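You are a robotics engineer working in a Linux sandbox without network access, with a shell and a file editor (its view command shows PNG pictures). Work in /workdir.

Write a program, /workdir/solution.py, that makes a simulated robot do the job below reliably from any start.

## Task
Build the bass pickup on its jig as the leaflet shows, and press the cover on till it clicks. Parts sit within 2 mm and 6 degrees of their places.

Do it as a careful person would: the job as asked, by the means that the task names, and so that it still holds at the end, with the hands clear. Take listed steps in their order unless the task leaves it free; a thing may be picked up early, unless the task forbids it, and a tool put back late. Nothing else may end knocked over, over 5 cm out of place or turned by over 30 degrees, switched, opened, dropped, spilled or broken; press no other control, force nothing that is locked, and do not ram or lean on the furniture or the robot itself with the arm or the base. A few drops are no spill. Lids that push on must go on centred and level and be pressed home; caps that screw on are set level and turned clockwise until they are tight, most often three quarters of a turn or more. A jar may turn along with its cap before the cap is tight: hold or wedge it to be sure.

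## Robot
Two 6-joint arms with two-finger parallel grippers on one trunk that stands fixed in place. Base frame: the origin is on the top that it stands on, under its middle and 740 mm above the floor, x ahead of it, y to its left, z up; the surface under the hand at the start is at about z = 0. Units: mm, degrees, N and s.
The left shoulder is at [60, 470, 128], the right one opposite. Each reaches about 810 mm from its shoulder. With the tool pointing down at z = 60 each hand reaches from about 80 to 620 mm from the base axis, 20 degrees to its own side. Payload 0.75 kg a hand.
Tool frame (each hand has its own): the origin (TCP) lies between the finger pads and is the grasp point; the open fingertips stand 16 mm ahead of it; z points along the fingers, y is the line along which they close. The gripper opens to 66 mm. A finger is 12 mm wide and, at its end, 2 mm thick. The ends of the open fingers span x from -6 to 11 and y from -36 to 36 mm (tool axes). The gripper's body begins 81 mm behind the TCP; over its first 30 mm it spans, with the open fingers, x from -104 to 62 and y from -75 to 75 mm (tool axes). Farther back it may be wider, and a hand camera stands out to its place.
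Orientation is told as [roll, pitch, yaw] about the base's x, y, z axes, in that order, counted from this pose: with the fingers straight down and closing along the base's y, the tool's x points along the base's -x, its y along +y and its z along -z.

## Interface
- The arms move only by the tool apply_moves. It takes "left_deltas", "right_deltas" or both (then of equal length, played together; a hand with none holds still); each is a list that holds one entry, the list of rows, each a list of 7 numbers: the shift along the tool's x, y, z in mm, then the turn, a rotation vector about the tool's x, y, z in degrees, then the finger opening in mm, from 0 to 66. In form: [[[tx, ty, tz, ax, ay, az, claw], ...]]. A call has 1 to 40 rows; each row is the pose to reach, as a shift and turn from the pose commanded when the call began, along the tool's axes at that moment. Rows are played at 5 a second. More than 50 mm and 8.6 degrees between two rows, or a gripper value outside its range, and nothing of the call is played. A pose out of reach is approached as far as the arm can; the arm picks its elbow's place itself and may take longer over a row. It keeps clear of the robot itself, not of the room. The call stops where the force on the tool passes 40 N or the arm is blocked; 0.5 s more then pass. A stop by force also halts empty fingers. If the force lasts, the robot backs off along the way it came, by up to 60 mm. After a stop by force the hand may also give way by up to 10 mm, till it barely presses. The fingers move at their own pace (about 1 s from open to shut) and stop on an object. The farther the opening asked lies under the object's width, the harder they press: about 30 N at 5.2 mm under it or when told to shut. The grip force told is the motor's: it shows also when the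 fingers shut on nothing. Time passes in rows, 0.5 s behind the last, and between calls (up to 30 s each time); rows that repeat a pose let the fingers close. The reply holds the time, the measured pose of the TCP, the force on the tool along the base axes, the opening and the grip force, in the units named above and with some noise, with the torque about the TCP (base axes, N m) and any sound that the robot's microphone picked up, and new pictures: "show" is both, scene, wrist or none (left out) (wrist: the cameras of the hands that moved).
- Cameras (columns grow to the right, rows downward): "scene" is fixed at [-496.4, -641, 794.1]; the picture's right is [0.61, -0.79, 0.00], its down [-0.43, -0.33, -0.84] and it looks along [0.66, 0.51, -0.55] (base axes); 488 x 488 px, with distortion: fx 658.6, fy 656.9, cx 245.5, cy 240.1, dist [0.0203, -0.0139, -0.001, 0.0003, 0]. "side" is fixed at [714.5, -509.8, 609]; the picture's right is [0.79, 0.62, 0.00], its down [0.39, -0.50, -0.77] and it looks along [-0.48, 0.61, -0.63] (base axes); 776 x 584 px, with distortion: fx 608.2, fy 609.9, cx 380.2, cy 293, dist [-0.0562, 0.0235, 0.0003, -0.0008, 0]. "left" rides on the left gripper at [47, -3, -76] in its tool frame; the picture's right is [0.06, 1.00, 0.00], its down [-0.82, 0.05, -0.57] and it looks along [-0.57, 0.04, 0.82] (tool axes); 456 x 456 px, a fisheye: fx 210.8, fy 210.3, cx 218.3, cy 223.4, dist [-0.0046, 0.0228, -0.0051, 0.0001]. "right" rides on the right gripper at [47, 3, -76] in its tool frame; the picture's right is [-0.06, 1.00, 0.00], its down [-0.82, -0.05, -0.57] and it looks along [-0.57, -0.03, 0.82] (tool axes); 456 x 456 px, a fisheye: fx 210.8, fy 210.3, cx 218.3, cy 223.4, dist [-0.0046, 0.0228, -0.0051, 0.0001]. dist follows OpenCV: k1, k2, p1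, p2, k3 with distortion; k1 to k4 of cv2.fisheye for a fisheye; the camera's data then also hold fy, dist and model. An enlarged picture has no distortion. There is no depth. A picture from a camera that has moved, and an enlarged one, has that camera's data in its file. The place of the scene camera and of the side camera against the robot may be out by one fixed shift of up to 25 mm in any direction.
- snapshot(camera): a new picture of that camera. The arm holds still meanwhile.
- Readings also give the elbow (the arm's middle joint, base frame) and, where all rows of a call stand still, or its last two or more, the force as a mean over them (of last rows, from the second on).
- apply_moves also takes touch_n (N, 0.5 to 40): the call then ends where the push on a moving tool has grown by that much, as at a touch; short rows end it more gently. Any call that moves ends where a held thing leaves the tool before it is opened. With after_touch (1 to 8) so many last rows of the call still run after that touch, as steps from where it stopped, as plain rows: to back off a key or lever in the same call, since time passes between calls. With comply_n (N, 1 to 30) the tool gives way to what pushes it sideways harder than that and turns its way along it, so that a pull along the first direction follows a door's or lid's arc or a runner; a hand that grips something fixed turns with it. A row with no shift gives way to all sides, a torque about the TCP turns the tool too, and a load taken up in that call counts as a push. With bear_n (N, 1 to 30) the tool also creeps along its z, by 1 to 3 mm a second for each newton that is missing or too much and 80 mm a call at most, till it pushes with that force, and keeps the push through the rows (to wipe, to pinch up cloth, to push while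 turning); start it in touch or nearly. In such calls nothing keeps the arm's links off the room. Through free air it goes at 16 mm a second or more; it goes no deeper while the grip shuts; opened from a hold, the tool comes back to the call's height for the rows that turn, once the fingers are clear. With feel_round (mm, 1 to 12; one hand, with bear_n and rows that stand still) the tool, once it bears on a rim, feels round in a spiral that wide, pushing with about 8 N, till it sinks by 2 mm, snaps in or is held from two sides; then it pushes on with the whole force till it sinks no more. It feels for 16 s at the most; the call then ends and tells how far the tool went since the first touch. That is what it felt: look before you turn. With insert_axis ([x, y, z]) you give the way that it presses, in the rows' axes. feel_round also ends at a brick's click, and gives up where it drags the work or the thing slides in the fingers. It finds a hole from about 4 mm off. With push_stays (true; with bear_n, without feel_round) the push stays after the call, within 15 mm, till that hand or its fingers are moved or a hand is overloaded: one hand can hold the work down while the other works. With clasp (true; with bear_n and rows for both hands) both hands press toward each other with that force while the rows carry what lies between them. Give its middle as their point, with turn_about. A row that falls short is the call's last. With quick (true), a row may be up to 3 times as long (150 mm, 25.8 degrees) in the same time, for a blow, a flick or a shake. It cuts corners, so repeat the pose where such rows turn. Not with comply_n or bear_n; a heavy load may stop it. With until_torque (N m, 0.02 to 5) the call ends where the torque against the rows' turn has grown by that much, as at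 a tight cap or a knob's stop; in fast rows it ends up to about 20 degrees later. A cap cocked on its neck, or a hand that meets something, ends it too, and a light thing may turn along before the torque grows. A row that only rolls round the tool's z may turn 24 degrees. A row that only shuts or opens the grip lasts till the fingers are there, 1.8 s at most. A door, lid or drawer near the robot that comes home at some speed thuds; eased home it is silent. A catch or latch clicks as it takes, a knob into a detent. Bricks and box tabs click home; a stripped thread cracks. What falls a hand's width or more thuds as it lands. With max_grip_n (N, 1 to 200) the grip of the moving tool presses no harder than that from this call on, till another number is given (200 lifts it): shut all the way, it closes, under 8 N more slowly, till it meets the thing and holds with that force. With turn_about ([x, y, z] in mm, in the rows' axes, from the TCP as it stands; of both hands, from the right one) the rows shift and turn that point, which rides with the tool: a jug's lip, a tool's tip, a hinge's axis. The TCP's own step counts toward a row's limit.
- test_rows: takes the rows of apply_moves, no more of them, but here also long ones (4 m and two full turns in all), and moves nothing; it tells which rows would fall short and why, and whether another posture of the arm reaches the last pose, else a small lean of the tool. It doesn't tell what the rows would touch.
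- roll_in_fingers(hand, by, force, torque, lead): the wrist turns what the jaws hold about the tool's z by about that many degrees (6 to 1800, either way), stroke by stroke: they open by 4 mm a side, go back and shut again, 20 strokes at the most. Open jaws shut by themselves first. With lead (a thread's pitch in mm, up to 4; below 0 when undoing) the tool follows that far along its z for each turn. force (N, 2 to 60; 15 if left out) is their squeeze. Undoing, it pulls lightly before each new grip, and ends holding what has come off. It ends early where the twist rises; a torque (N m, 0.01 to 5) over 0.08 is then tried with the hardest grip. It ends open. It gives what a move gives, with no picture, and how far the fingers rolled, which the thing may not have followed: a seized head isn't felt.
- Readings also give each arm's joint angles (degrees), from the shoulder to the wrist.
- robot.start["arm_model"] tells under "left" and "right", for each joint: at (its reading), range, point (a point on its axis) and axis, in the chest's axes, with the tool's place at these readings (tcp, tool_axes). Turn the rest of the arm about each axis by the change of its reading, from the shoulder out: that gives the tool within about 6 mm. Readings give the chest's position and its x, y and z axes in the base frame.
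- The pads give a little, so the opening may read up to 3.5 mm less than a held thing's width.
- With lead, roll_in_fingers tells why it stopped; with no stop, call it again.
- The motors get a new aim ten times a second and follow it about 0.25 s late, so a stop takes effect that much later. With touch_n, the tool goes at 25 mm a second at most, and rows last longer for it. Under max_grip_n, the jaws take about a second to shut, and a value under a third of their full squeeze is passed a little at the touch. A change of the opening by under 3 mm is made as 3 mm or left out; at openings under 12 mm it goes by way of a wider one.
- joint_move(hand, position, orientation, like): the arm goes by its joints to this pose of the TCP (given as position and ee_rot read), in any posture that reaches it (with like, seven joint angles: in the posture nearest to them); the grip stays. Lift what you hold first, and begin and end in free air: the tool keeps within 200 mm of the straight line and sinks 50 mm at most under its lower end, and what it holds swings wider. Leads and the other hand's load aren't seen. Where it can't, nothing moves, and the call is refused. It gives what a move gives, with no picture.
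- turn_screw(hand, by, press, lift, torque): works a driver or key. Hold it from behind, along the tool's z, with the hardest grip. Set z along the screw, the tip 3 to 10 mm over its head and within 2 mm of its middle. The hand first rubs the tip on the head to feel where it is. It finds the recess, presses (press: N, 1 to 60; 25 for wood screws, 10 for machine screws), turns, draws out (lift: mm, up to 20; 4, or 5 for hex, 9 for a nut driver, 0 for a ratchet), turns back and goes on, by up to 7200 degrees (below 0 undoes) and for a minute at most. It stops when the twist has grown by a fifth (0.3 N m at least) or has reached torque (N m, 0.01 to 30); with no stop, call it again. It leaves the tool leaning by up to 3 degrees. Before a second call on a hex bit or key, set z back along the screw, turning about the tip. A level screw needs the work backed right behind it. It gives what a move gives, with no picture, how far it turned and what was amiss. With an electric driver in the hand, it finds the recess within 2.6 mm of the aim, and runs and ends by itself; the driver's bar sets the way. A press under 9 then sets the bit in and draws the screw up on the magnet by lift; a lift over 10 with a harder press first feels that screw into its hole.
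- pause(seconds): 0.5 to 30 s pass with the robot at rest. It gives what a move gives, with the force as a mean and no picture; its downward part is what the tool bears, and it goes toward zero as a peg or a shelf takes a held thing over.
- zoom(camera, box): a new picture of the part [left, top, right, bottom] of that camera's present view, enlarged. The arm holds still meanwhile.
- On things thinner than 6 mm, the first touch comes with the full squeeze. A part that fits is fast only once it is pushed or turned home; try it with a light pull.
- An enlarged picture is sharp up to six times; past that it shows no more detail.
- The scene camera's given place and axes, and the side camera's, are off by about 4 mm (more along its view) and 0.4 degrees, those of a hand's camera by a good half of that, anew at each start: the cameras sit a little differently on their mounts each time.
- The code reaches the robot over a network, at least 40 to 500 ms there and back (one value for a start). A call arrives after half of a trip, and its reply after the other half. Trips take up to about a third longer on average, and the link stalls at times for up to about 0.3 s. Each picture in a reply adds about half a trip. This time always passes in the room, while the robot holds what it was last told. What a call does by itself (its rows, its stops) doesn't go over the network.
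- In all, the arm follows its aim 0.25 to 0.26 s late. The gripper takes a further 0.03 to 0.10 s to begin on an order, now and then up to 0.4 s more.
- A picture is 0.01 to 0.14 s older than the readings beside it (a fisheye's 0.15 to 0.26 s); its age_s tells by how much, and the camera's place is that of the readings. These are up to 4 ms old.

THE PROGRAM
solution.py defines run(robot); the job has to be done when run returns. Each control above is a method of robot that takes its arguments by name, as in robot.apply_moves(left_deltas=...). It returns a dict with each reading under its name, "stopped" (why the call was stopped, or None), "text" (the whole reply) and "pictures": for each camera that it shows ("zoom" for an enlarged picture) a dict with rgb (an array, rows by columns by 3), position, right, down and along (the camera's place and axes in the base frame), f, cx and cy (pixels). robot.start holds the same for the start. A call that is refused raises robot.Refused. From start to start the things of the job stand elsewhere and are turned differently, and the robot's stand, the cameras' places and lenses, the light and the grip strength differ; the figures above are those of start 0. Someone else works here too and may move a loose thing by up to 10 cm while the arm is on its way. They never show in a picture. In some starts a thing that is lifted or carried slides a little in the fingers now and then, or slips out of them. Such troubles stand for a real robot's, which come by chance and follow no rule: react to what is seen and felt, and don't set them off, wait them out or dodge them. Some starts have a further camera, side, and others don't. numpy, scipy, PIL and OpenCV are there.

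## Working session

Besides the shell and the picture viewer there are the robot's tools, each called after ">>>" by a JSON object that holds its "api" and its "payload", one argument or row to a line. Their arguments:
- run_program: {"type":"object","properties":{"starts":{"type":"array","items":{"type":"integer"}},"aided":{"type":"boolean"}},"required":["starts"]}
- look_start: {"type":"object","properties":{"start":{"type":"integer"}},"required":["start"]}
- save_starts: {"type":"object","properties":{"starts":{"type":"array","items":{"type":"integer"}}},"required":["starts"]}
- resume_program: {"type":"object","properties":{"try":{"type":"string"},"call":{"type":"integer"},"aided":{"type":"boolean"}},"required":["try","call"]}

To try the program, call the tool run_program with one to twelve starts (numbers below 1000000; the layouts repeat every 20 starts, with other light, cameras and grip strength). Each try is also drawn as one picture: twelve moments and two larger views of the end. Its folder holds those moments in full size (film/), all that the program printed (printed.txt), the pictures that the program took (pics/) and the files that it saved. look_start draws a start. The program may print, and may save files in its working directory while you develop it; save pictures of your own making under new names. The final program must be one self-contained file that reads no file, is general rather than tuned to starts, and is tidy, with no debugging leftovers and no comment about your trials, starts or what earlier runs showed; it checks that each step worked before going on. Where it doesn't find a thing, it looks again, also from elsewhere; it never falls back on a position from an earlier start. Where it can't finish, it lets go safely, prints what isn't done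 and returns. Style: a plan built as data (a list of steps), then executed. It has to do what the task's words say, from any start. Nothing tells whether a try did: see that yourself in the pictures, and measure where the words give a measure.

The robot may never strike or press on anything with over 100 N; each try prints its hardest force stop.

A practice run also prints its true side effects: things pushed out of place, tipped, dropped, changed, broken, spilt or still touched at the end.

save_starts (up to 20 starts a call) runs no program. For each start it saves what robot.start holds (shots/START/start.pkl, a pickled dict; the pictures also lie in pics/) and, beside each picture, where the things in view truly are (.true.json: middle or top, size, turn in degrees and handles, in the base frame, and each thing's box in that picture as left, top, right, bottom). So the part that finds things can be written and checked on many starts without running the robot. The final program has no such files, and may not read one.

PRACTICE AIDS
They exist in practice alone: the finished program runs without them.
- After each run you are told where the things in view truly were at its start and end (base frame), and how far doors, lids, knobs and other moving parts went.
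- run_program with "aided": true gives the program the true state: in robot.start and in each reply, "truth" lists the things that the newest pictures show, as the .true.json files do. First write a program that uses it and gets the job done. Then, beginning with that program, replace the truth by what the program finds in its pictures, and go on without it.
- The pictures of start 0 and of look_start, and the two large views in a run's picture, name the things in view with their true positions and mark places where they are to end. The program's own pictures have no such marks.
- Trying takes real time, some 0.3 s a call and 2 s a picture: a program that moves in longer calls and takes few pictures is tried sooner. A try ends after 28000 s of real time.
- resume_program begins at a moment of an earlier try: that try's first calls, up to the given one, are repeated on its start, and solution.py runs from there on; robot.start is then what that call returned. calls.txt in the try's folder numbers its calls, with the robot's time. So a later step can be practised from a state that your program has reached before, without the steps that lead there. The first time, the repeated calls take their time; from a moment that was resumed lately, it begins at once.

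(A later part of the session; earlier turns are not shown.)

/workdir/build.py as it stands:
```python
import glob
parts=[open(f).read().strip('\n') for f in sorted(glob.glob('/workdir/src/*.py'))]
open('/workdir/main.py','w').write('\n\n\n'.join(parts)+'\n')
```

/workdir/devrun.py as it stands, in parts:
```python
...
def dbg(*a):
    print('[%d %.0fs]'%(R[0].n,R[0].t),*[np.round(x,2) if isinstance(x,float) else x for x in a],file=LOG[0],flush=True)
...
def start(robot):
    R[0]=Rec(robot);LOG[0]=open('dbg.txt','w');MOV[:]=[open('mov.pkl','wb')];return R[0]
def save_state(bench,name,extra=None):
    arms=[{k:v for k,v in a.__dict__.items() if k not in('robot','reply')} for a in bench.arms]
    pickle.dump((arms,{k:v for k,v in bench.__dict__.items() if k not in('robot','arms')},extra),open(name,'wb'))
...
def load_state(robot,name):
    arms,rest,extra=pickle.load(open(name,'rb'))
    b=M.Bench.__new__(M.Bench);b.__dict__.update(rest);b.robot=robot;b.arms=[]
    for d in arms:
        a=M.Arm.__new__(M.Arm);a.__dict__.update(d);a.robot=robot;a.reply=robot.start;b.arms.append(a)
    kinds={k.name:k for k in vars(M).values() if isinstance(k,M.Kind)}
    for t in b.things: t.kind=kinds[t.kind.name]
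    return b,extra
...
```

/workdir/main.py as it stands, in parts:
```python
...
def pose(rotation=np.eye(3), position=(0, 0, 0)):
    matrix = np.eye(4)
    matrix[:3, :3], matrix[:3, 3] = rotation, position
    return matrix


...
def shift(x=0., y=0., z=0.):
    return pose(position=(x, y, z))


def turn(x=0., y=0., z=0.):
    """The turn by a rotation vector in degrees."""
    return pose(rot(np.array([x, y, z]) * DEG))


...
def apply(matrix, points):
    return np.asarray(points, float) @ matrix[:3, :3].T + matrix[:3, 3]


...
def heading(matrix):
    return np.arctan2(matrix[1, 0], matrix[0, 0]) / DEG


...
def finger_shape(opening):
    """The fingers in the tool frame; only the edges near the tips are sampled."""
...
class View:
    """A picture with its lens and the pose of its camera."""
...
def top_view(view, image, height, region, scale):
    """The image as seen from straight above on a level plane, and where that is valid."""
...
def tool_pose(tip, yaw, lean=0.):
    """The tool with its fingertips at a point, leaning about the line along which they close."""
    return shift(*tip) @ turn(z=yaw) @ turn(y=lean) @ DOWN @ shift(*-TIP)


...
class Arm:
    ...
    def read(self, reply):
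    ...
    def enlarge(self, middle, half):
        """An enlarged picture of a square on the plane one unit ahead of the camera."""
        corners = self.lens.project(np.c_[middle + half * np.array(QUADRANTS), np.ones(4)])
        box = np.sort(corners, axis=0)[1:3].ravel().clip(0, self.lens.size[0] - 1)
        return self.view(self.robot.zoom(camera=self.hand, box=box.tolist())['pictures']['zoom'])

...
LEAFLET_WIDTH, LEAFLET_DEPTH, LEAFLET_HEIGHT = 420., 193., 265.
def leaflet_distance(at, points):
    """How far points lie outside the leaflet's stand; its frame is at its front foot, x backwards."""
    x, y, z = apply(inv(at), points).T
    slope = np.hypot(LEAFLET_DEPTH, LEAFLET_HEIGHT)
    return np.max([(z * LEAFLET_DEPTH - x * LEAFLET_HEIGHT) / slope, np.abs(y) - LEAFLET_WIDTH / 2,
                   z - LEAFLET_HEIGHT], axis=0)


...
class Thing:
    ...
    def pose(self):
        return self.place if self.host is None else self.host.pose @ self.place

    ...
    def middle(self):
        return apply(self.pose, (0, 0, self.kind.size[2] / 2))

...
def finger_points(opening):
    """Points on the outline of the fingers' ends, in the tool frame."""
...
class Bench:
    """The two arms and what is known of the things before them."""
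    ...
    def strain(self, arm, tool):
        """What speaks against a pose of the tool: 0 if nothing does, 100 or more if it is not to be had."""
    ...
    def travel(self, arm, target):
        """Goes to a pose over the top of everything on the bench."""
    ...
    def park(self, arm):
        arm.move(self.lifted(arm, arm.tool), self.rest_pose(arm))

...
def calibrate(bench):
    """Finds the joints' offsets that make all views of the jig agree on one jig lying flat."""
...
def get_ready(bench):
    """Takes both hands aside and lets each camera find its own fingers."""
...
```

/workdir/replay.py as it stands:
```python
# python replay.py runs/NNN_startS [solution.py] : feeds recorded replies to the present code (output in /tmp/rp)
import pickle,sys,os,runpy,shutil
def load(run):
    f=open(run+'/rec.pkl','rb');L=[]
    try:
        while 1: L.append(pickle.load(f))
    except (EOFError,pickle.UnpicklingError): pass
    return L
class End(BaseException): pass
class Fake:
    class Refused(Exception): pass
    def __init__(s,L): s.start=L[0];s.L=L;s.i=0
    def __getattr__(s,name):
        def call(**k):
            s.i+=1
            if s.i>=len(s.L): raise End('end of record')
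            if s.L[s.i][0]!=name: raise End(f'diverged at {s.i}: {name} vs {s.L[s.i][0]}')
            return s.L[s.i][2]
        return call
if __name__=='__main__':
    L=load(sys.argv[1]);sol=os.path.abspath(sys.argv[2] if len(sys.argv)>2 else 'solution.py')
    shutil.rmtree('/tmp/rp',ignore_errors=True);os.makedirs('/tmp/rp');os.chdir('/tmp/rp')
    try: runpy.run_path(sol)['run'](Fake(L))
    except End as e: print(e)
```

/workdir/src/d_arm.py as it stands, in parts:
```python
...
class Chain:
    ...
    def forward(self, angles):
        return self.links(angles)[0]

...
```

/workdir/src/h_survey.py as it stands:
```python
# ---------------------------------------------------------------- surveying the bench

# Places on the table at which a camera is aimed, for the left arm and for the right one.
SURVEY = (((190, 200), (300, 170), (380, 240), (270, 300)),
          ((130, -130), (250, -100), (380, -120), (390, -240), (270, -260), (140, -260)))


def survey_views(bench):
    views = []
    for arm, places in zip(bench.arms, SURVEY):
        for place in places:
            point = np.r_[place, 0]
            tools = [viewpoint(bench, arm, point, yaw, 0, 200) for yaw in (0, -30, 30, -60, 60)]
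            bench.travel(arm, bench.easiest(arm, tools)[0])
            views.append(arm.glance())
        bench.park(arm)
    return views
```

View /workdir/v/m.png

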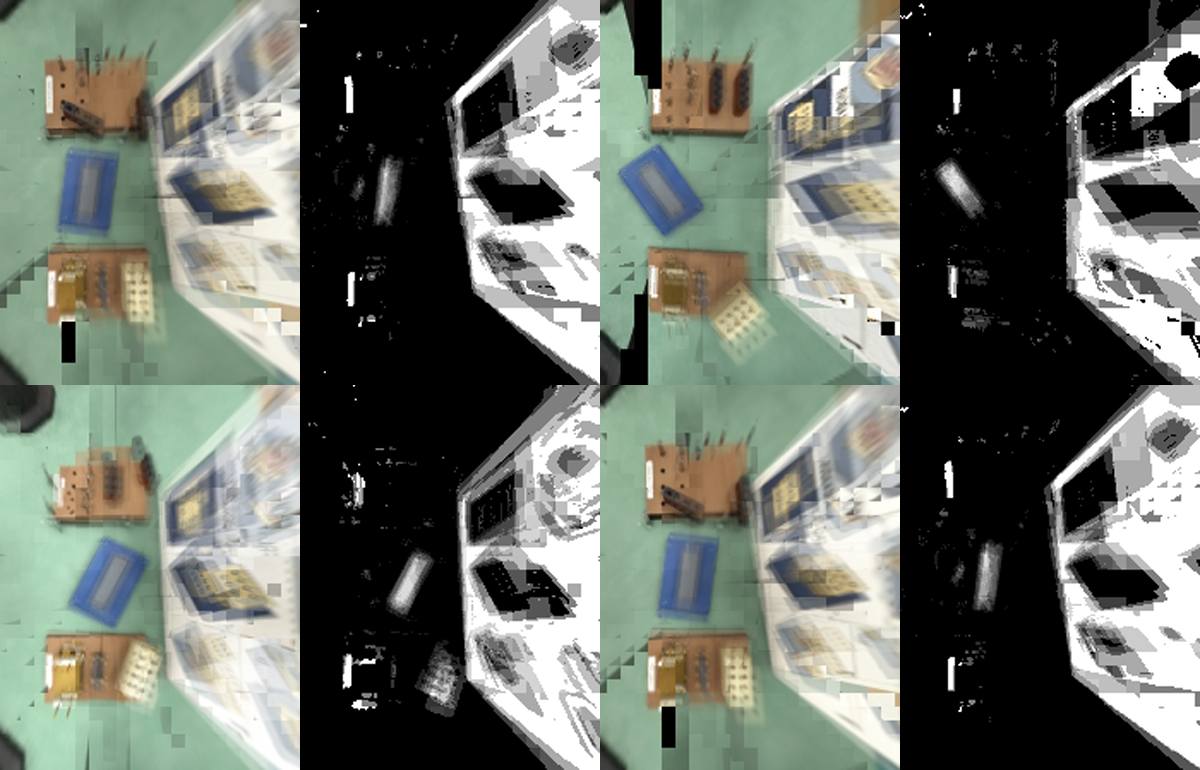

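View /workdir/v/m2.png

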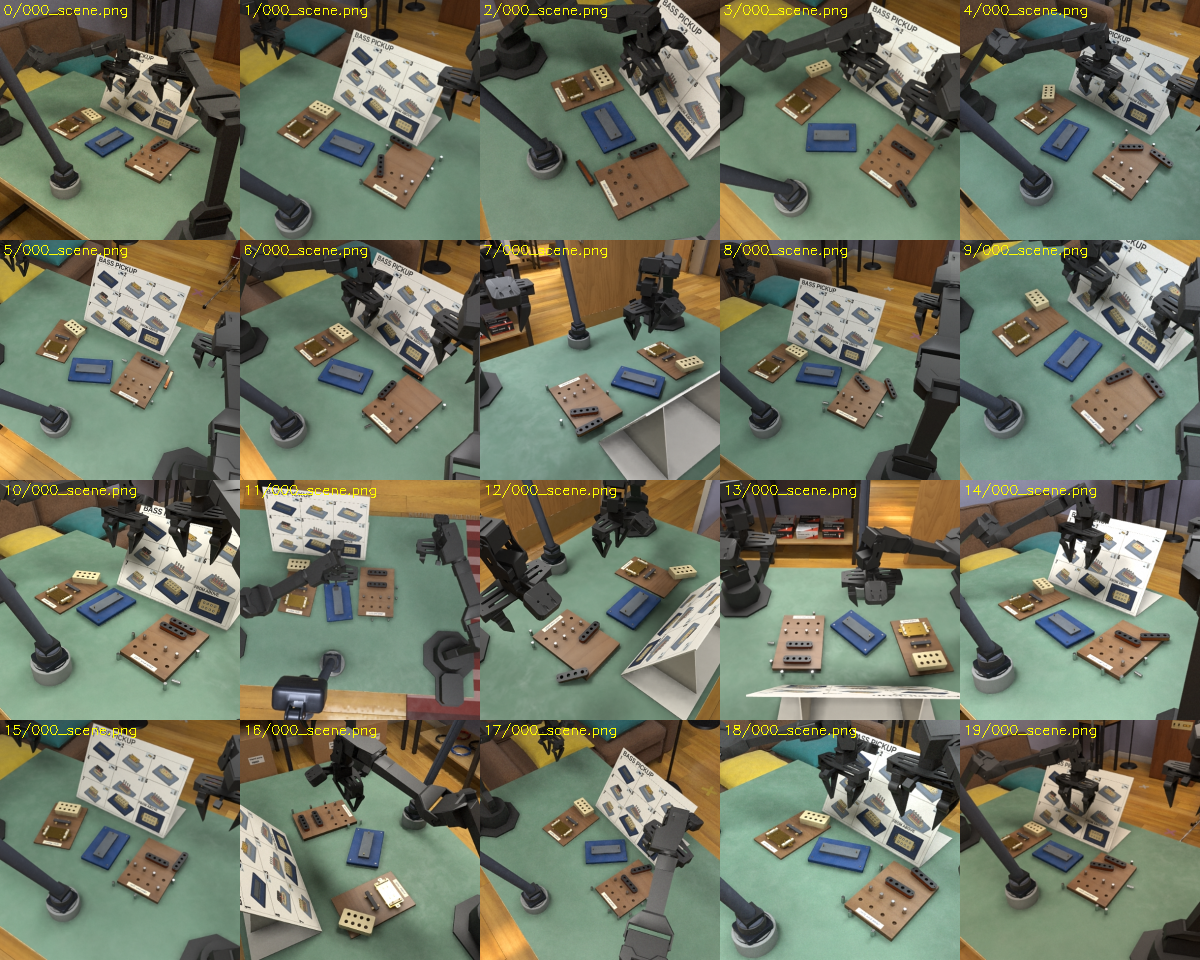

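```bash
cd /workdir && python - <<'E'
s=open('src/e_finding.py').read()
s+='''

def stamp(points, values, scale):
    """A square kernel with these values at these points around its middle."""
    half = int(np.linalg.norm(points, axis=1).max() * scale) + 2
    kernel = np.zeros((2 * half + 1,) * 2, np.complex64)
    low, share = np.divmod(points * scale + half, 1)
    for step in itertools.product((0, 1), repeat=2):
        columns, rows = (low.astype(int) + step).T
        np.add.at(kernel, (rows, columns), values * np.where(step, share, 1 - share).prod(1))
    return kernel


def find_leaflet(views):
    """The pose of the leaflet's stand, by the line at which white paper begins on the mat."""
    region, paper, seen = ((250, -400), (750, 450)), 0, 0
    for view in views:
        image, valid = top_view(view, view.rgb, 0, region, .25)
        if valid.sum() > 500:
            red, green, blue = np.log(image + 10.).transpose(2, 0, 1)
            mat = valid & (green - red > np.percentile((green - red)[valid], 75) - .05)
            paper = paper + (valid & (green - red < np.median((green - red)[mat]) - .15)
                             & (blue > np.median(blue[mat])))
            seen = seen + valid
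    share = np.float32(paper / np.maximum(seen, 1))
    points = np.mgrid[-18:20:4, -258:260:4].reshape(2, -1).T
    values = np.where((points[:, 0] > 0) & (np.abs(points[:, 1]) < LEAFLET_WIDTH / 2), 1., -1.)
    found = []
    for yaw in np.arange(-30, 31, 1.5):
        kernel = stamp(points @ turn(z=yaw)[:2, :2].T, values / (values > 0).sum(), .25).real
        _, merit, _, place = cv2.minMaxLoc(cv2.filter2D(share, -1, kernel, borderType=cv2.BORDER_CONSTANT))
        found.append((merit, shift(*np.array(place) * 4 + region[0]) @ turn(z=yaw)))
    merit, at = max(found, key=lambda item: item[0])
    dbg('leaflet', merit, at[:2, 3], heading(at))  #DBG
    return at if merit > .3 else None
'''
open('src/e_finding.py','w').write(s)
open('src/h_survey.py','w').write('''# ---------------------------------------------------------------- surveying the bench

def zigzag(xs, ys):
    return [(x, y) for k, y in enumerate(ys) for x in xs[::(-1) ** k]]


SURVEY = zigzag((150, 250, 350, 430), (290, 180, 70)) + zigzag((110, 210, 310, 410), (-80, -190, -300))


def overviews(bench, places, turned=0.):
    """Enlarged pictures from straight above these places."""
    views = []
    for x, y in places:
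        options = []
        for arm, yaw, height in itertools.product(bench.arms, (0, -35, 35, -70, 70, 180), (200, 240)):
            tool = tool_pose((0, 0, 0), yaw + turned)
            tool = shift(*(x, y, height) - (tool @ arm.mount)[:3, 3]) @ tool
            cost = bench.strain(arm, tool) + abs(yaw) / 10 + height / 5 + 15 * (arm.side * y < 0)
            options.append((cost, arm, tool))
        cost, arm, tool = min(options, key=lambda item: item[0])
        if cost < 120:
            bench.travel(arm, tool)
            views.append(arm.enlarge(np.array([0, -.88]), .75))
    return views
''')
E
python build.py
cat > /tmp/lf.py <<'E'
import sys,pickle,numpy as np,cv2
sys.path.insert(0,'/workdir')
import main as M
M.dbg=print
from replay import load
for run in('012_start1','012_start16','013_start18','014_start1'):
    L=load('/workdir/runs/'+run)
    vs=[M.View(r['pictures'][k['camera']]) for n,k,r in L[1:52] if n=='snapshot']
    for v in vs: v.blockers=[(M.finger_shape(66),M.inv(M.pose(M.Rotation.from_rotvec([-27.5,-27.5,87],degrees=True).as_matrix(),(47,0,-76))))]
    M.find_leaflet(vs);print([(t['centre'],t['yaw']) for t in L[0].get('truth',[]) if 'leaflet' in t['name']])
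E
python /tmp/lf.py
cat > solution.py <<'E'
import sys
sys.path.insert(0,'/workdir')
from devrun import *
def run(robot):
    robot=start(robot);b=M.Bench(robot)
    M.get_ready(b)
    for k in range(2):
        try: M.calibrate(b);break
        except M.Setback as e: print(e);b.glances=[]
    dbg('jig',b.jig.pose[:2,3],M.heading(b.jig.pose))
    b.leaflet=M.find_leaflet(b.glances)
    views=M.overviews(b,M.SURVEY)
    for v in views+b.glances: del v.image
    for a in b.arms: b.park(a)
    save_state(b,'state.pkl',views)
E
```

```text
leaflet 0.593128502368927 [474.  80.] -9.0
[]
leaflet 0.45518773794174194 [490.  48.] 0.0
[]
leaflet 0.4802759289741516 [478.  88.] -4.5
[([566.0, 50.0, 133.0], -92.0)]
leaflet 0.5967100858688354 [474.  84.] -9.0
[]
```

>>> {"api": "run_program", "payload": {
  "starts": [0,2,3,5,6,8,9,12],
  "aided": true
}}

```text
start 0: the program ran to its end; ended at 204 s after 103 calls; force stops 0; side effects: none; picture: runs/016_start0/film.png
truly, at the start (base frame, mm): pickup jig middle [287.0, 44.0, 17.0], turned 171.0 degrees; brass baseplate middle [258.0, 247.0, 26.0], turned -92.0 degrees; ferrite bar middle [318.0, 245.0, 19.0], turned -92.0 degrees; copper coil middle [373.0, -137.0, 21.0], turned 169.0 degrees; copper coil middle [447.0, -228.0, 7.0], turned 93.0 degrees; steel pole middle [265.0, -78.0, 12.0], turned -70.0 degrees; steel pole middle [331.0, -81.0, 12.0], turned 27.0 degrees; steel pole middle [227.0, -81.0, 12.0], turned 100.0 degrees; steel pole middle [250.0, -257.0, 12.0], turned -74.0 degrees; steel pole middle [292.0, -111.0, 18.0], turned -90.0 degrees; steel pole middle [292.0, -147.0, 18.0], turned -90.0 degrees; steel pole middle [292.0, -183.0, 18.0], turned -90.0 degrees; steel pole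 middle [292.0, -219.0, 18.0], turned -90.0 degrees; pickup cover middle [372.0, 217.0, 19.0], turned -106.0 degrees; pickup leaflet middle [564.0, 44.0, 133.0], turned -92.0 degrees; shell board middle [313.0, 245.0, 8.0], turned -92.0 degrees
truly, at the end (base frame, mm): pickup jig middle [287.0, 44.0, 17.0], turned 171.0 degrees; brass baseplate middle [258.0, 247.0, 26.0], turned -92.0 degrees; ferrite bar middle [318.0, 245.0, 19.0], turned -92.0 degrees; copper coil middle [373.0, -137.0, 21.0], turned 169.0 degrees; copper coil middle [447.0, -228.0, 7.0], turned 93.0 degrees; steel pole middle [265.0, -78.0, 12.0], turned -70.0 degrees; steel pole middle [331.0, -81.0, 12.0], turned 27.0 degrees; steel pole middle [227.0, -81.0, 12.0], turned 100.0 degrees; steel pole middle [250.0, -257.0, 12.0], turned -74.0 degrees; steel pole middle [292.0, -111.0, 18.0], turned -90.0 degrees; steel pole middle [292.0, -147.0, 18.0], turned -90.0 degrees; steel pole middle [292.0, -183.0, 18.0], turned -90.0 degrees; steel pole middle [292.0, -219.0, 18.0], turned -90.0 degrees; pickup cover middle [372.0, 217.0, 19.0], turned -106.0 degrees; shell board middle [313.0, 245.0, 8.0], turned -92.0 degrees; pole block middle [320.0, -165.0, 7.0], turned -90.0 degrees

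start 2: the program ran to its end; ended at 212 s after 100 calls; force stops 0; side effects: none; picture: runs/016_start2/film.png
truly, at the start (base frame, mm): pickup jig middle [220.0, 40.0, 17.0], turned -90.0 degrees; brass baseplate middle [179.0, 228.0, 26.0], turned -90.0 degrees; ferrite bar middle [239.0, 227.0, 19.0], turned -90.0 degrees; copper coil middle [270.0, -94.0, 21.0], turned -2.0 degrees; copper coil middle [88.0, -78.0, 11.0], turned 95.0 degrees; steel pole middle [150.0, -111.0, 18.0], turned -90.0 degrees; steel pole middle [200.0, -74.0, 12.0], turned -74.0 degrees; steel pole middle [344.0, -142.0, 12.0], turned 124.0 degrees; steel pole middle [150.0, -219.0, 18.0], turned -90.0 degrees; steel pole middle [261.0, -250.0, 12.0], turned 175.0 degrees; steel pole middle [192.0, -147.0, 18.0], turned -90.0 degrees; steel pole middle [192.0, -183.0, 18.0], turned -90.0 degrees; steel pole middle [202.0, -251.0, 12.0], turned -84.0 degrees; pickup cover middle [291.0, 229.0, 19.0], turned -90.0 degrees; pickup leaflet middle [470.0, 39.0, 133.0], turned -88.0 degrees; pole block middle [220.0, -165.0, 7.0], turned -90.0 degrees
truly, at the end (base frame, mm): pickup jig middle [220.0, 40.0, 17.0], turned -90.0 degrees; brass baseplate middle [177.0, 227.0, 26.0], turned -92.0 degrees; ferrite bar middle [237.0, 226.0, 19.0], turned -92.0 degrees; copper coil middle [267.0, -102.0, 21.0], turned -16.0 degrees; copper coil middle [88.0, -78.0, 11.0], turned 95.0 degrees; steel pole middle [150.0, -111.0, 18.0], turned -90.0 degrees; steel pole middle [200.0, -74.0, 12.0], turned -74.0 degrees; steel pole middle [360.0, -112.0, 5.0], turned 59.0 degrees; steel pole middle [150.0, -219.0, 18.0], turned -90.0 degrees; steel pole middle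 [261.0, -250.0, 12.0], turned 175.0 degrees; steel pole middle [192.0, -147.0, 18.0], turned -90.0 degrees; steel pole middle [192.0, -183.0, 18.0], turned -90.0 degrees; steel pole middle [202.0, -251.0, 12.0], turned -84.0 degrees; pickup cover middle [295.0, 257.0, 19.0], turned -77.0 degrees; shell board middle [232.0, 226.0, 8.0], turned -92.0 degrees; pole block middle [220.0, -165.0, 7.0], turned -90.0 degrees

start 3: the program ran to its end; ended at 187 s after 99 calls; force stops 0; side effects: none; picture: runs/016_start3/film.png
truly, at the start (base frame, mm): pickup jig middle [239.0, 53.0, 17.0], turned 129.0 degrees; brass baseplate middle [265.0, 240.0, 26.0], turned -90.0 degrees; ferrite bar middle [325.0, 240.0, 19.0], turned -90.0 degrees; copper coil middle [348.0, -165.0, 21.0], turned -90.0 degrees; copper coil middle [229.0, -251.0, 18.0], turned -107.0 degrees; steel pole middle [274.0, -77.0, 12.0], turned -25.0 degrees; steel pole middle [311.0, -78.0, 12.0], turned 176.0 degrees; steel pole middle [438.0, -201.0, 12.0], turned -162.0 degrees; steel pole middle [443.0, -252.0, 12.0], turned -42.0 degrees; steel pole middle [292.0, -111.0, 18.0], turned -90.0 degrees; steel pole middle [345.0, -79.0, 12.0], turned 27.0 degrees; steel pole middle [292.0, -183.0, 18.0], turned -90.0 degrees; steel pole middle [292.0, -219.0, 18.0], turned -90.0 degrees; pickup cover middle [448.0, 305.0, 16.0], turned -19.0 degrees; pickup leaflet middle [569.0, -8.0, 133.0], turned -93.0 degrees; pole block middle [320.0, -165.0, 7.0], turned -90.0 degrees
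truly, at the end (base frame, mm): pickup jig middle [239.0, 53.0, 17.0], turned 129.0 degrees; brass baseplate middle [265.0, 240.0, 26.0], turned -90.0 degrees; ferrite bar middle [325.0, 240.0, 19.0], turned -90.0 degrees; copper coil middle [348.0, -165.0, 21.0], turned -90.0 degrees; copper coil middle [229.0, -251.0, 18.0], turned -107.0 degrees; steel pole middle [274.0, -77.0, 12.0], turned -25.0 degrees; steel pole middle [311.0, -78.0, 12.0], turned 176.0 degrees; steel pole middle [438.0, -201.0, 12.0], turned -162.0 degrees; steel pole middle [443.0, -252.0, 12.0], turned -42.0 degrees; steel pole middle [292.0, -111.0, 18.0], turned -90.0 degrees; steel pole middle [345.0, -79.0, 12.0], turned 27.0 degrees; steel pole middle [292.0, -183.0, 18.0], turned -90.0 degrees; steel pole middle [292.0, -219.0, 18.0], turned -90.0 degrees; pickup cover middle [448.0, 305.0, 16.0], turned -19.0 degrees; shell board middle [320.0, 240.0, 8.0], turned -90.0 degrees; pole block middle [320.0, -165.0, 7.0], turned -90.0 degrees

start 5: the program ran to its end; ended at 189 s after 99 calls; force stops 0; side effects: none; picture: runs/016_start5/film.png
truly, at the start (base frame, mm): pickup jig middle [249.0, 26.0, 17.0], turned -64.0 degrees; brass baseplate middle [266.0, 223.0, 26.0], turned -81.0 degrees; ferrite bar middle [326.0, 233.0, 19.0], turned -81.0 degrees; copper coil middle [369.0, -264.0, 11.0], turned -175.0 degrees; copper coil middle [403.0, -165.0, 21.0], turned -90.0 degrees; steel pole middle [250.0, -111.0, 18.0], turned -90.0 degrees; steel pole middle [202.0, -200.0, 12.0], turned -9.0 degrees; steel pole middle [245.0, -252.0, 12.0], turned 96.0 degrees; steel pole middle [441.0, -222.0, 12.0], turned -78.0 degrees; steel pole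 middle [292.0, -111.0, 18.0], turned -90.0 degrees; steel pole middle [292.0, -147.0, 18.0], turned -90.0 degrees; steel pole middle [365.0, -64.0, 5.0], turned 3.0 degrees; steel pole middle [292.0, -219.0, 18.0], turned -90.0 degrees; pickup cover middle [394.0, 216.0, 19.0], turned 76.0 degrees; pole block middle [320.0, -165.0, 7.0], turned -90.0 degrees; shell board middle [321.0, 232.0, 8.0], turned -81.0 degrees
truly, at the end (base frame, mm): pickup jig middle [249.0, 26.0, 17.0], turned -64.0 degrees; brass baseplate middle [266.0, 223.0, 26.0], turned -81.0 degrees; ferrite bar middle [326.0, 233.0, 19.0], turned -81.0 degrees; copper coil middle [369.0, -264.0, 11.0], turned -175.0 degrees; copper coil middle [403.0, -165.0, 21.0], turned -90.0 degrees; steel pole middle [250.0, -111.0, 18.0], turned -90.0 degrees; steel pole middle [202.0, -200.0, 12.0], turned -9.0 degrees; steel pole middle [245.0, -252.0, 12.0], turned 96.0 degrees; steel pole middle [441.0, -222.0, 12.0], turned -78.0 degrees; steel pole middle [292.0, -111.0, 18.0], turned -90.0 degrees; steel pole middle [292.0, -147.0, 18.0], turned -90.0 degrees; steel pole middle [365.0, -64.0, 5.0], turned 3.0 degrees; steel pole middle [292.0, -219.0, 18.0], turned -90.0 degrees; pickup cover middle [394.0, 216.0, 19.0], turned 76.0 degrees; shell board middle [321.0, 232.0, 8.0], turned -81.0 degrees; pole block middle [320.0, -165.0, 7.0], turned -90.0 degrees

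start 6: the program ran to its end; ended at 223 s after 103 calls; force stops 0; side effects: none; picture: runs/016_start6/film.png
truly, at the start (base frame, mm): pickup jig middle [267.0, 57.0, 17.0], turned -64.0 degrees; brass baseplate middle [265.0, 240.0, 26.0], turned -90.0 degrees; ferrite bar middle [325.0, 240.0, 19.0], turned -90.0 degrees; copper coil middle [322.0, -93.0, 21.0], turned 8.0 degrees; copper coil middle [451.0, -97.0, 11.0], turned 95.0 degrees; steel pole middle [202.0, -107.0, 12.0], turned -68.0 degrees; steel pole middle [189.0, -143.0, 5.0], turned 74.0 degrees; steel pole middle [250.0, -183.0, 18.0], turned -90.0 degrees; steel pole middle [414.0, -257.0, 12.0], turned -169.0 degrees; steel pole middle [292.0, -183.0, 18.0], turned 155.0 degrees; steel pole middle [292.0, -147.0, 18.0], turned -90.0 degrees; steel pole middle [287.0, -250.0, 12.0], turned -48.0 degrees; steel pole middle [292.0, -219.0, 18.0], turned -90.0 degrees; pickup cover middle [393.0, 240.0, 19.0], turned -90.0 degrees; pickup leaflet middle [577.0, 80.0, 133.0], turned -91.0 degrees; shell board middle [320.0, 240.0, 8.0], turned -90.0 degrees
truly, at the end (base frame, mm): pickup jig middle [267.0, 57.0, 17.0], turned -64.0 degrees; brass baseplate middle [265.0, 240.0, 26.0], turned -90.0 degrees; ferrite bar middle [325.0, 240.0, 19.0], turned -90.0 degrees; copper coil middle [322.0, -93.0, 21.0], turned 8.0 degrees; copper coil middle [451.0, -97.0, 11.0], turned 95.0 degrees; steel pole middle [202.0, -107.0, 12.0], turned -68.0 degrees; steel pole middle [189.0, -143.0, 5.0], turned 74.0 degrees; steel pole middle [250.0, -183.0, 18.0], turned -90.0 degrees; steel pole middle [414.0, -257.0, 12.0], turned -169.0 degrees; steel pole middle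 [292.0, -183.0, 18.0], turned 155.0 degrees; steel pole middle [292.0, -147.0, 18.0], turned -90.0 degrees; steel pole middle [287.0, -250.0, 12.0], turned -48.0 degrees; steel pole middle [292.0, -219.0, 18.0], turned -90.0 degrees; pickup cover middle [393.0, 240.0, 19.0], turned -90.0 degrees; shell board middle [320.0, 240.0, 8.0], turned -90.0 degrees; pole block middle [320.0, -165.0, 7.0], turned -90.0 degrees

start 8: the program ran to its end; ended at 238 s after 103 calls; force stops 0; side effects: none; picture: runs/016_start8/film.png
truly, at the start (base frame, mm): pickup jig middle [295.0, -14.0, 17.0], turned 110.0 degrees; brass baseplate middle [215.0, 190.0, 26.0], turned -90.0 degrees; ferrite bar middle [275.0, 190.0, 19.0], turned -90.0 degrees; copper coil middle [329.0, -193.0, 21.0], turned -118.0 degrees; copper coil middle [364.0, -298.0, 18.0], turned -134.0 degrees; steel pole middle [150.0, -133.0, 12.0], turned 12.0 degrees; steel pole middle [248.0, -132.0, 12.0], turned -81.0 degrees; steel pole middle [389.0, -152.0, 12.0], turned -9.0 degrees; steel pole middle [185.0, -117.0, 5.0], turned 18.0 degrees; steel pole middle [242.0, -161.0, 18.0], turned -90.0 degrees; steel pole middle [242.0, -197.0, 18.0], turned -90.0 degrees; steel pole middle [235.0, -312.0, 5.0], turned 179.0 degrees; steel pole middle [284.0, -302.0, 12.0], turned 96.0 degrees; pickup cover middle [351.0, 149.0, 19.0], turned 84.0 degrees; shell board middle [270.0, 190.0, 8.0], turned -90.0 degrees; pole block middle [270.0, -215.0, 7.0], turned -90.0 degrees
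truly, at the end (base frame, mm): pickup jig middle [295.0, -14.0, 17.0], turned 110.0 degrees; brass baseplate middle [215.0, 190.0, 26.0], turned -90.0 degrees; ferrite bar middle [275.0, 190.0, 19.0], turned -90.0 degrees; copper coil middle [329.0, -193.0, 21.0], turned -118.0 degrees; copper coil middle [364.0, -298.0, 18.0], turned -134.0 degrees; steel pole middle [150.0, -133.0, 12.0], turned 12.0 degrees; steel pole middle [248.0, -132.0, 12.0], turned -81.0 degrees; steel pole middle [389.0, -152.0, 12.0], turned -9.0 degrees; steel pole middle [185.0, -117.0, 5.0], turned 18.0 degrees; steel pole middle [242.0, -161.0, 18.0], turned -90.0 degrees; steel pole middle [242.0, -197.0, 18.0], turned -90.0 degrees; steel pole middle [235.0, -312.0, 5.0], turned 179.0 degrees; steel pole middle [284.0, -302.0, 12.0], turned 96.0 degrees; pickup cover middle [351.0, 149.0, 19.0], turned 84.0 degrees; pole block middle [270.0, -215.0, 7.0], turned -90.0 degrees; shell board middle [270.0, 190.0, 8.0], turned -90.0 degrees

start 9: the program ran to its end; ended at 199 s after 103 calls; force stops 0; side effects: none; picture: runs/016_start9/film.png
truly, at the start (base frame, mm): pickup jig middle [287.0, 39.0, 17.0], turned -168.0 degrees; brass baseplate middle [206.0, 229.0, 26.0], turned -91.0 degrees; ferrite bar middle [266.0, 228.0, 19.0], turned -91.0 degrees; copper coil middle [326.0, -119.0, 21.0], turned 163.0 degrees; copper coil middle [377.0, -209.0, 21.0], turned 76.0 degrees; steel pole middle [178.0, -72.0, 12.0], turned -104.0 degrees; steel pole middle [392.0, -76.0, 12.0], turned 178.0 degrees; steel pole middle [144.0, -226.0, 12.0], turned -6.0 degrees; steel pole middle [162.0, -252.0, 12.0], turned -3.0 degrees; steel pole middle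 [242.0, -111.0, 18.0], turned -90.0 degrees; steel pole middle [219.0, -247.0, 12.0], turned 151.0 degrees; steel pole middle [252.0, -262.0, 5.0], turned -4.0 degrees; steel pole middle [242.0, -219.0, 18.0], turned -90.0 degrees; pickup cover middle [351.0, 304.0, 17.0], turned -101.0 degrees; pickup leaflet middle [533.0, 28.0, 133.0], turned -90.0 degrees; pole block middle [270.0, -165.0, 7.0], turned -90.0 degrees
truly, at the end (base frame, mm): pickup jig middle [287.0, 39.0, 17.0], turned -168.0 degrees; brass baseplate middle [206.0, 229.0, 26.0], turned -91.0 degrees; ferrite bar middle [266.0, 228.0, 19.0], turned -91.0 degrees; copper coil middle [326.0, -119.0, 21.0], turned 163.0 degrees; copper coil middle [377.0, -209.0, 21.0], turned 76.0 degrees; steel pole middle [178.0, -72.0, 12.0], turned -104.0 degrees; steel pole middle [392.0, -76.0, 12.0], turned 178.0 degrees; steel pole middle [144.0, -226.0, 12.0], turned -6.0 degrees; steel pole middle [162.0, -252.0, 12.0], turned -3.0 degrees; steel pole middle [242.0, -111.0, 18.0], turned -90.0 degrees; steel pole middle [219.0, -247.0, 12.0], turned 151.0 degrees; steel pole middle [252.0, -262.0, 5.0], turned -4.0 degrees; steel pole middle [242.0, -219.0, 18.0], turned -90.0 degrees; pickup cover middle [351.0, 304.0, 17.0], turned -101.0 degrees; shell board middle [261.0, 228.0, 8.0], turned -91.0 degrees; pole block middle [270.0, -165.0, 7.0], turned -90.0 degrees

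start 12: the program ran to its end; ended at 248 s after 102 calls; force stops 0; side effects: none; picture: runs/016_start12/film.png
truly, at the start (base frame, mm): pickup jig middle [374.0, 16.0, 17.0], turned -90.0 degrees; brass baseplate middle [265.0, 190.0, 26.0], turned -90.0 degrees; ferrite bar middle [325.0, 190.0, 19.0], turned -90.0 degrees; copper coil middle [336.0, -170.0, 21.0], turned 93.0 degrees; copper coil middle [396.0, -307.0, 16.0], turned -131.0 degrees; steel pole middle [195.0, -282.0, 12.0], turned 40.0 degrees; steel pole middle [250.0, -197.0, 18.0], turned -90.0 degrees; steel pole middle [250.0, -233.0, 18.0], turned -90.0 degrees; steel pole middle [234.0, -307.0, 12.0], turned 67.0 degrees; steel pole middle [292.0, -161.0, 18.0], turned -90.0 degrees; steel pole middle [292.0, -197.0, 18.0], turned -90.0 degrees; steel pole middle [292.0, -233.0, 18.0], turned -90.0 degrees; steel pole middle [292.0, -269.0, 18.0], turned -90.0 degrees; pickup cover middle [415.0, 278.0, 17.0], turned -123.0 degrees; pole block middle [320.0, -215.0, 7.0], turned -90.0 degrees; shell board middle [320.0, 190.0, 8.0], turned -90.0 degrees
truly, at the end (base frame, mm): pickup jig middle [374.0, 16.0, 17.0], turned -90.0 degrees; brass baseplate middle [265.0, 190.0, 26.0], turned -90.0 degrees; ferrite bar middle [325.0, 190.0, 19.0], turned -90.0 degrees; copper coil middle [336.0, -170.0, 21.0], turned 93.0 degrees; copper coil middle [396.0, -307.0, 16.0], turned -131.0 degrees; steel pole middle [195.0, -282.0, 12.0], turned 40.0 degrees; steel pole middle [250.0, -197.0, 18.0], turned -90.0 degrees; steel pole middle [250.0, -233.0, 18.0], turned -90.0 degrees; steel pole middle [234.0, -307.0, 12.0], turned 67.0 degrees; steel pole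 middle [292.0, -161.0, 18.0], turned -90.0 degrees; steel pole middle [292.0, -197.0, 18.0], turned -90.0 degrees; steel pole middle [292.0, -233.0, 18.0], turned -90.0 degrees; steel pole middle [292.0, -269.0, 18.0], turned -90.0 degrees; pickup cover middle [415.0, 278.0, 17.0], turned -123.0 degrees; pole block middle [320.0, -215.0, 7.0], turned -90.0 degrees; shell board middle [320.0, 190.0, 8.0], turned -90.0 degrees
```

```bash
cd /workdir && for s in 0 2 3 5 6 8 9 12; do echo == $s; grep -v mount runs/016_start$s/dbg.txt | tr '\n' ' ' | cut -c1-330; echo; cat runs/016_start$s/printed.txt; done; python - <<'E'
import sys,numpy as np
sys.path.insert(0,'/workdir')
from replay import load
L=load('/workdir/runs/016_start2');prev={}
for i,(n,k,r) in enumerate(L[1:],1):
    for t in r.get('truth',[]) or []:
        if t['name'] in('pickup cover','shell board','pickup leaflet'):
            c=(t['centre'],t['yaw'])
            if prev.get(t['name'])!=c: print(i,r.get('t'),t['name'],c)
            prev[t['name']]=c
E
```

```text
== 0
[52 122s] cal [ 0.75  0.74 -0.73 -2.04  1.63  3.71  0.13  0.15 -0.02] [ 0.56  0.2  -0.14 -1.53  1.48 -1.71  0.08 -0.01 -0.01] rms [0.3  0.19 0.19 0.16 0.15 0.05] 11 [52 122s] jig [282.23  43.15] 170.95 [52 122s] leaflet 0.82 [466.  56.] -3.0 

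== 2
[48 110s] cal [-0.7   0.3  -0.55  0.62  1.01 -2.02  0.   -0.22  0.01] [-0.02 -0.15 -0.09  0.69 -1.19  2.73  0.02 -0.04  0.02] rms [0.18 0.23 0.3  0.34 0.23 0.02] 10 [48 110s] jig [223.3  40. ] 90.4 [48 110s] leaflet 0.7 [378.  48.] 1.5 

== 3
[48 109s] cal [-0.44  0.28 -0.36  0.43  1.26  2.07 -0.04 -0.25 -0.01] [-0.78 -0.04  0.2   1.28  0.43 -1.94  0.08 -0.14 -0.01] rms [0.36 0.46 0.51 0.21 0.31 0.08] 11 [48 109s] jig [239.3  51.8] 129.33 [48 109s] leaflet 0.86 [474.  -8.] -3.0 

== 5
[48 108s] cal [-1.33 -1.08  0.76  2.94  1.01 -5.2   0.04  0.09  0.02] [ 1.4   0.15  0.02 -2.68 -0.98  1.55 -0.12  0.12  0.01] rms [0.3  0.38 0.23 0.18 0.15 0.07] 11 [48 108s] jig [247.52  25.33] 117.74 [48 108s] leaflet 0.77 [474.   8.] 1.5 

== 6
[52 132s] cal [-1.97 -0.83  0.95  2.52  1.77 -0.77  0.44 -0.02  0.01] [-0.34 -0.31  0.41  2.26 -1.79  0.03  0.1   0.21  0.  ] rms [0.39 0.42 0.18 0.12 0.14 0.04] 12 [52 132s] jig [267.47  59.53] 117.4 [52 132s] leaflet 0.78 [482.  96.] 0.0 

== 8
[52 138s] cal [-0.   -0.02 -0.2  -0.53  3.79  1.97  0.07  0.09 -0.01] [-0.32 -0.47  0.67  1.18  1.85  0.73  0.08 -0.03  0.01] rms [0.2  0.26 0.19 0.15 0.12 0.04] 12 [52 138s] jig [284.89 -13.42] 110.93 [52 138s] leaflet 0.48 [402.  64.] 0.0 

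== 9
[52 120s] cal [-0.56 -0.37  0.4   1.5  -0.1   0.61  0.2  -0.05 -0.01] [-0.32 -0.49  0.68  0.78 -0.66 -1.58 -0.06  0.04 -0.01] rms [0.22 0.32 0.24 0.21 0.08 0.06] 12 [52 120s] jig [286.95  38.82] 12.32 [52 120s] leaflet 0.59 [438.  20.] -1.5 

== 12
[51 145s] cal [-1.26 -0.16 -0.12  1.61 -0.64  2.43  0.32  0.15 -0.02] [-1.79  0.09 -0.77  5.29 -0.8  -0.77 -0.27  0.05 -0.01] rms [0.35 0.42 0.37 0.14 0.21 0.09] 10 [51 145s] jig [382.74  19.49] 90.95 [51 145s] leaflet 0.57 [502. -16.] 0.0 

1 2.7 pickup cover ([291.0, 229.0, 19.0], -90.0)
1 2.7 shell board ([234.0, 227.0, 8.0], -90.0)
9 27.6 pickup leaflet ([470.0, 39.0, 133.0], -88.0)
57 131.6 pickup cover ([290.0, 227.0, 19.0], -91.0)
57 131.6 shell board ([232.0, 226.0, 8.0], -92.0)
57 131.6 pickup leaflet ([320.0, -55.0, 159.0], -88.0)
60 139.6 pickup cover ([295.0, 226.0, 19.0], -86.0)
60 139.6 pickup leaflet ([333.0, -9.0, 46.0], -133.0)
75 174.2 pickup cover ([295.0, 257.0, 19.0], -77.0)
75 174.2 pickup leaflet ([381.0, 78.0, 39.0], -171.0)
77 176.8 pickup leaflet ([442.0, 81.0, 35.0], -165.0)
79 179.5 pickup leaflet ([485.0, 75.0, 26.0], -157.0)
81 183.6 pickup leaflet ([532.0, 3.0, 23.0], -139.0)
83 186.3 pickup leaflet ([559.0, -47.0, 23.0], -131.0)
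```

View /workdir/runs/016_start2/film.png

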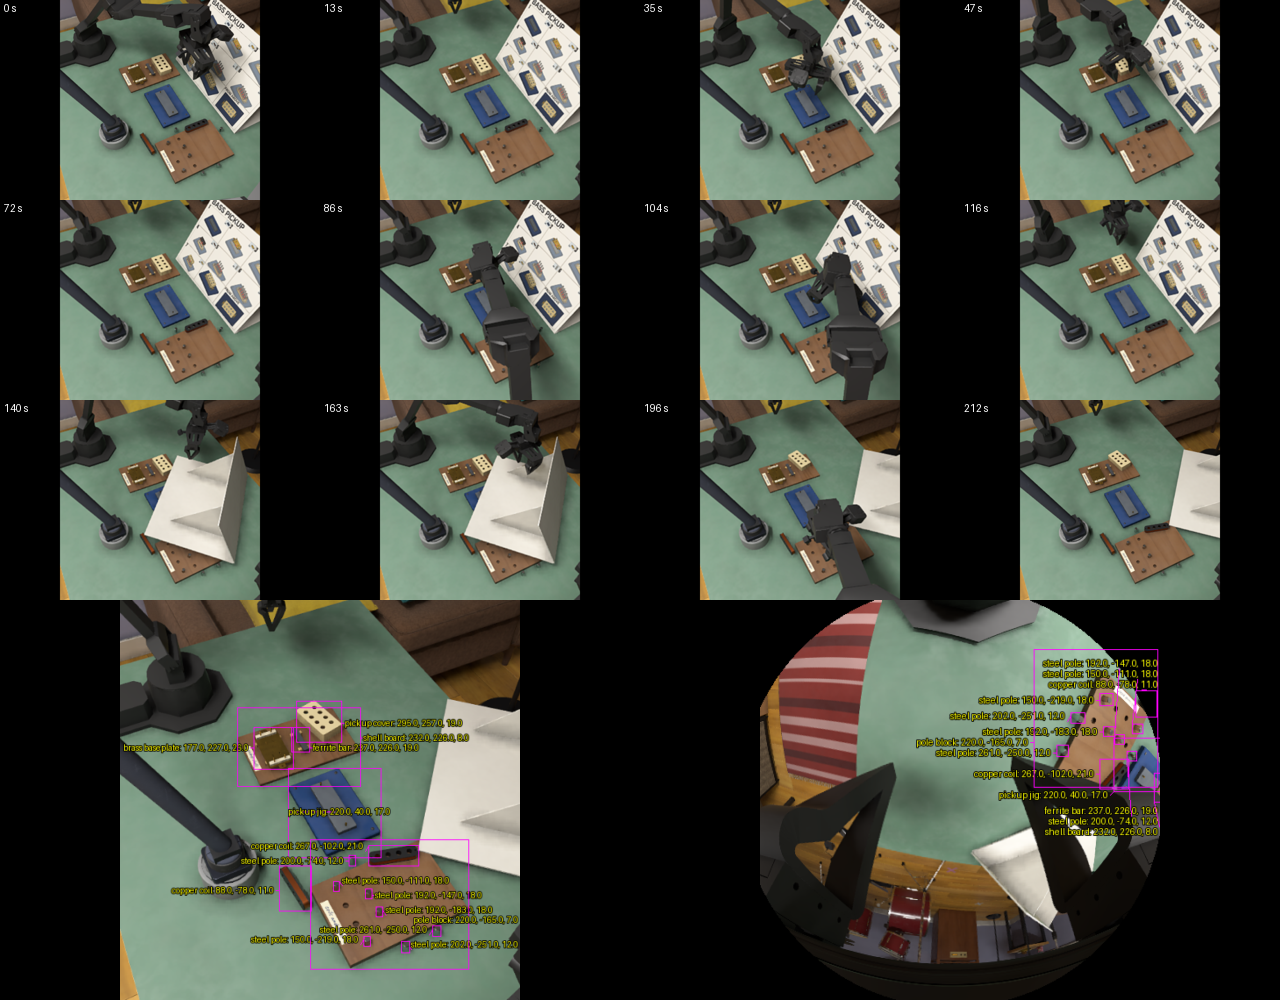

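```bash
cd /workdir && cat > /tmp/c.py <<'E'
import sys,numpy as np,pickle
sys.path.insert(0,'/workdir')
from devrun import *
from replay import load
class F: start=None
b,views=load_state(F,'/workdir/runs/016_start2/state.pkl')
f=open('/workdir/runs/016_start2/mov.pkl','rb')
while 1:
    try: n,_,h,free,be,e,q,aim,sag=pickle.load(f)
    except EOFError: break
    if 46<n<62:
        a=b.arms[h=='right'];T=a.chain.forward(e+a.offsets)
        path=[a.chain.forward(x+a.offsets) for x in np.linspace(be,e,12)]
        print(n,h,M.apply(T,M.TIP).round(),round(M.heading(T@M.DOWN)),e/M.DEG,np.array([M.leaflet_distance(b.leaflet,M.apply(p,M.BODY)).min() for p in path]).round(),M.leaflet_distance(b.leaflet,M.apply(T,M.finger_points(66))).min().round())
print(b.arms[0].chain.wrist, b.arms[0].chain.limits/M.DEG)
E
python /tmp/c.py
```

```text
48 right [ 274. -426.  171.] 17 [ 11.   -26.42 123.56  -0.    82.9   -9.06] [132. 115. 102.  95.  92.  93. 116. 133. 157. 174. 192. 204.] 213.0
49 left [193. 291. 108.] 0 [ 53.29 -22.05 132.76  -0.58  68.56  54.56] [170. 170. 170. 170. 170. 170. 170. 170. 170. 170. 170. 170.] 203.0
51 left [293. 291. 108.] 0 [ 37.76  -8.25 119.91  -0.59  67.62  39.04] [89. 89. 89. 89. 89. 89. 89. 89. 89. 89. 89. 89.] 122.0
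53 left [385. 316. 108.] 35 [ 25.6    3.33 106.35  -0.57  69.58  61.86] [36. 36. 36. 36. 36. 36. 36. 36. 36. 36. 36. 36.] 34.0
55 left [444. 331. 108.] 70 [20.08 11.67 95.1  -0.57 72.47 91.35] [23. 23. 23. 23. 23. 23. 23. 23. 23. 23. 23. 23.] 42.0
58 left [387. 179. 108.] -180 [  42.71   16.54   88.     -0.65   74.67 -136.  ] [65. 65. 65. 65. 65. 65. 65. 65. 65. 65. 65. 65.] 49.0
60 left [386. 156. 108.] -35 [44.55 20.63 81.76 -0.61 76.89 10.83] [25. 25. 25. 25. 25. 25. 25. 25. 25. 25. 25. 25.] 35.0
[  -0.08    0.05 -199.76] [[-175.  175.]
 [-104.   70.]
 [   2.  178.]
 [-175.  175.]
 [-105.  126.]
 [-175.  175.]]
```

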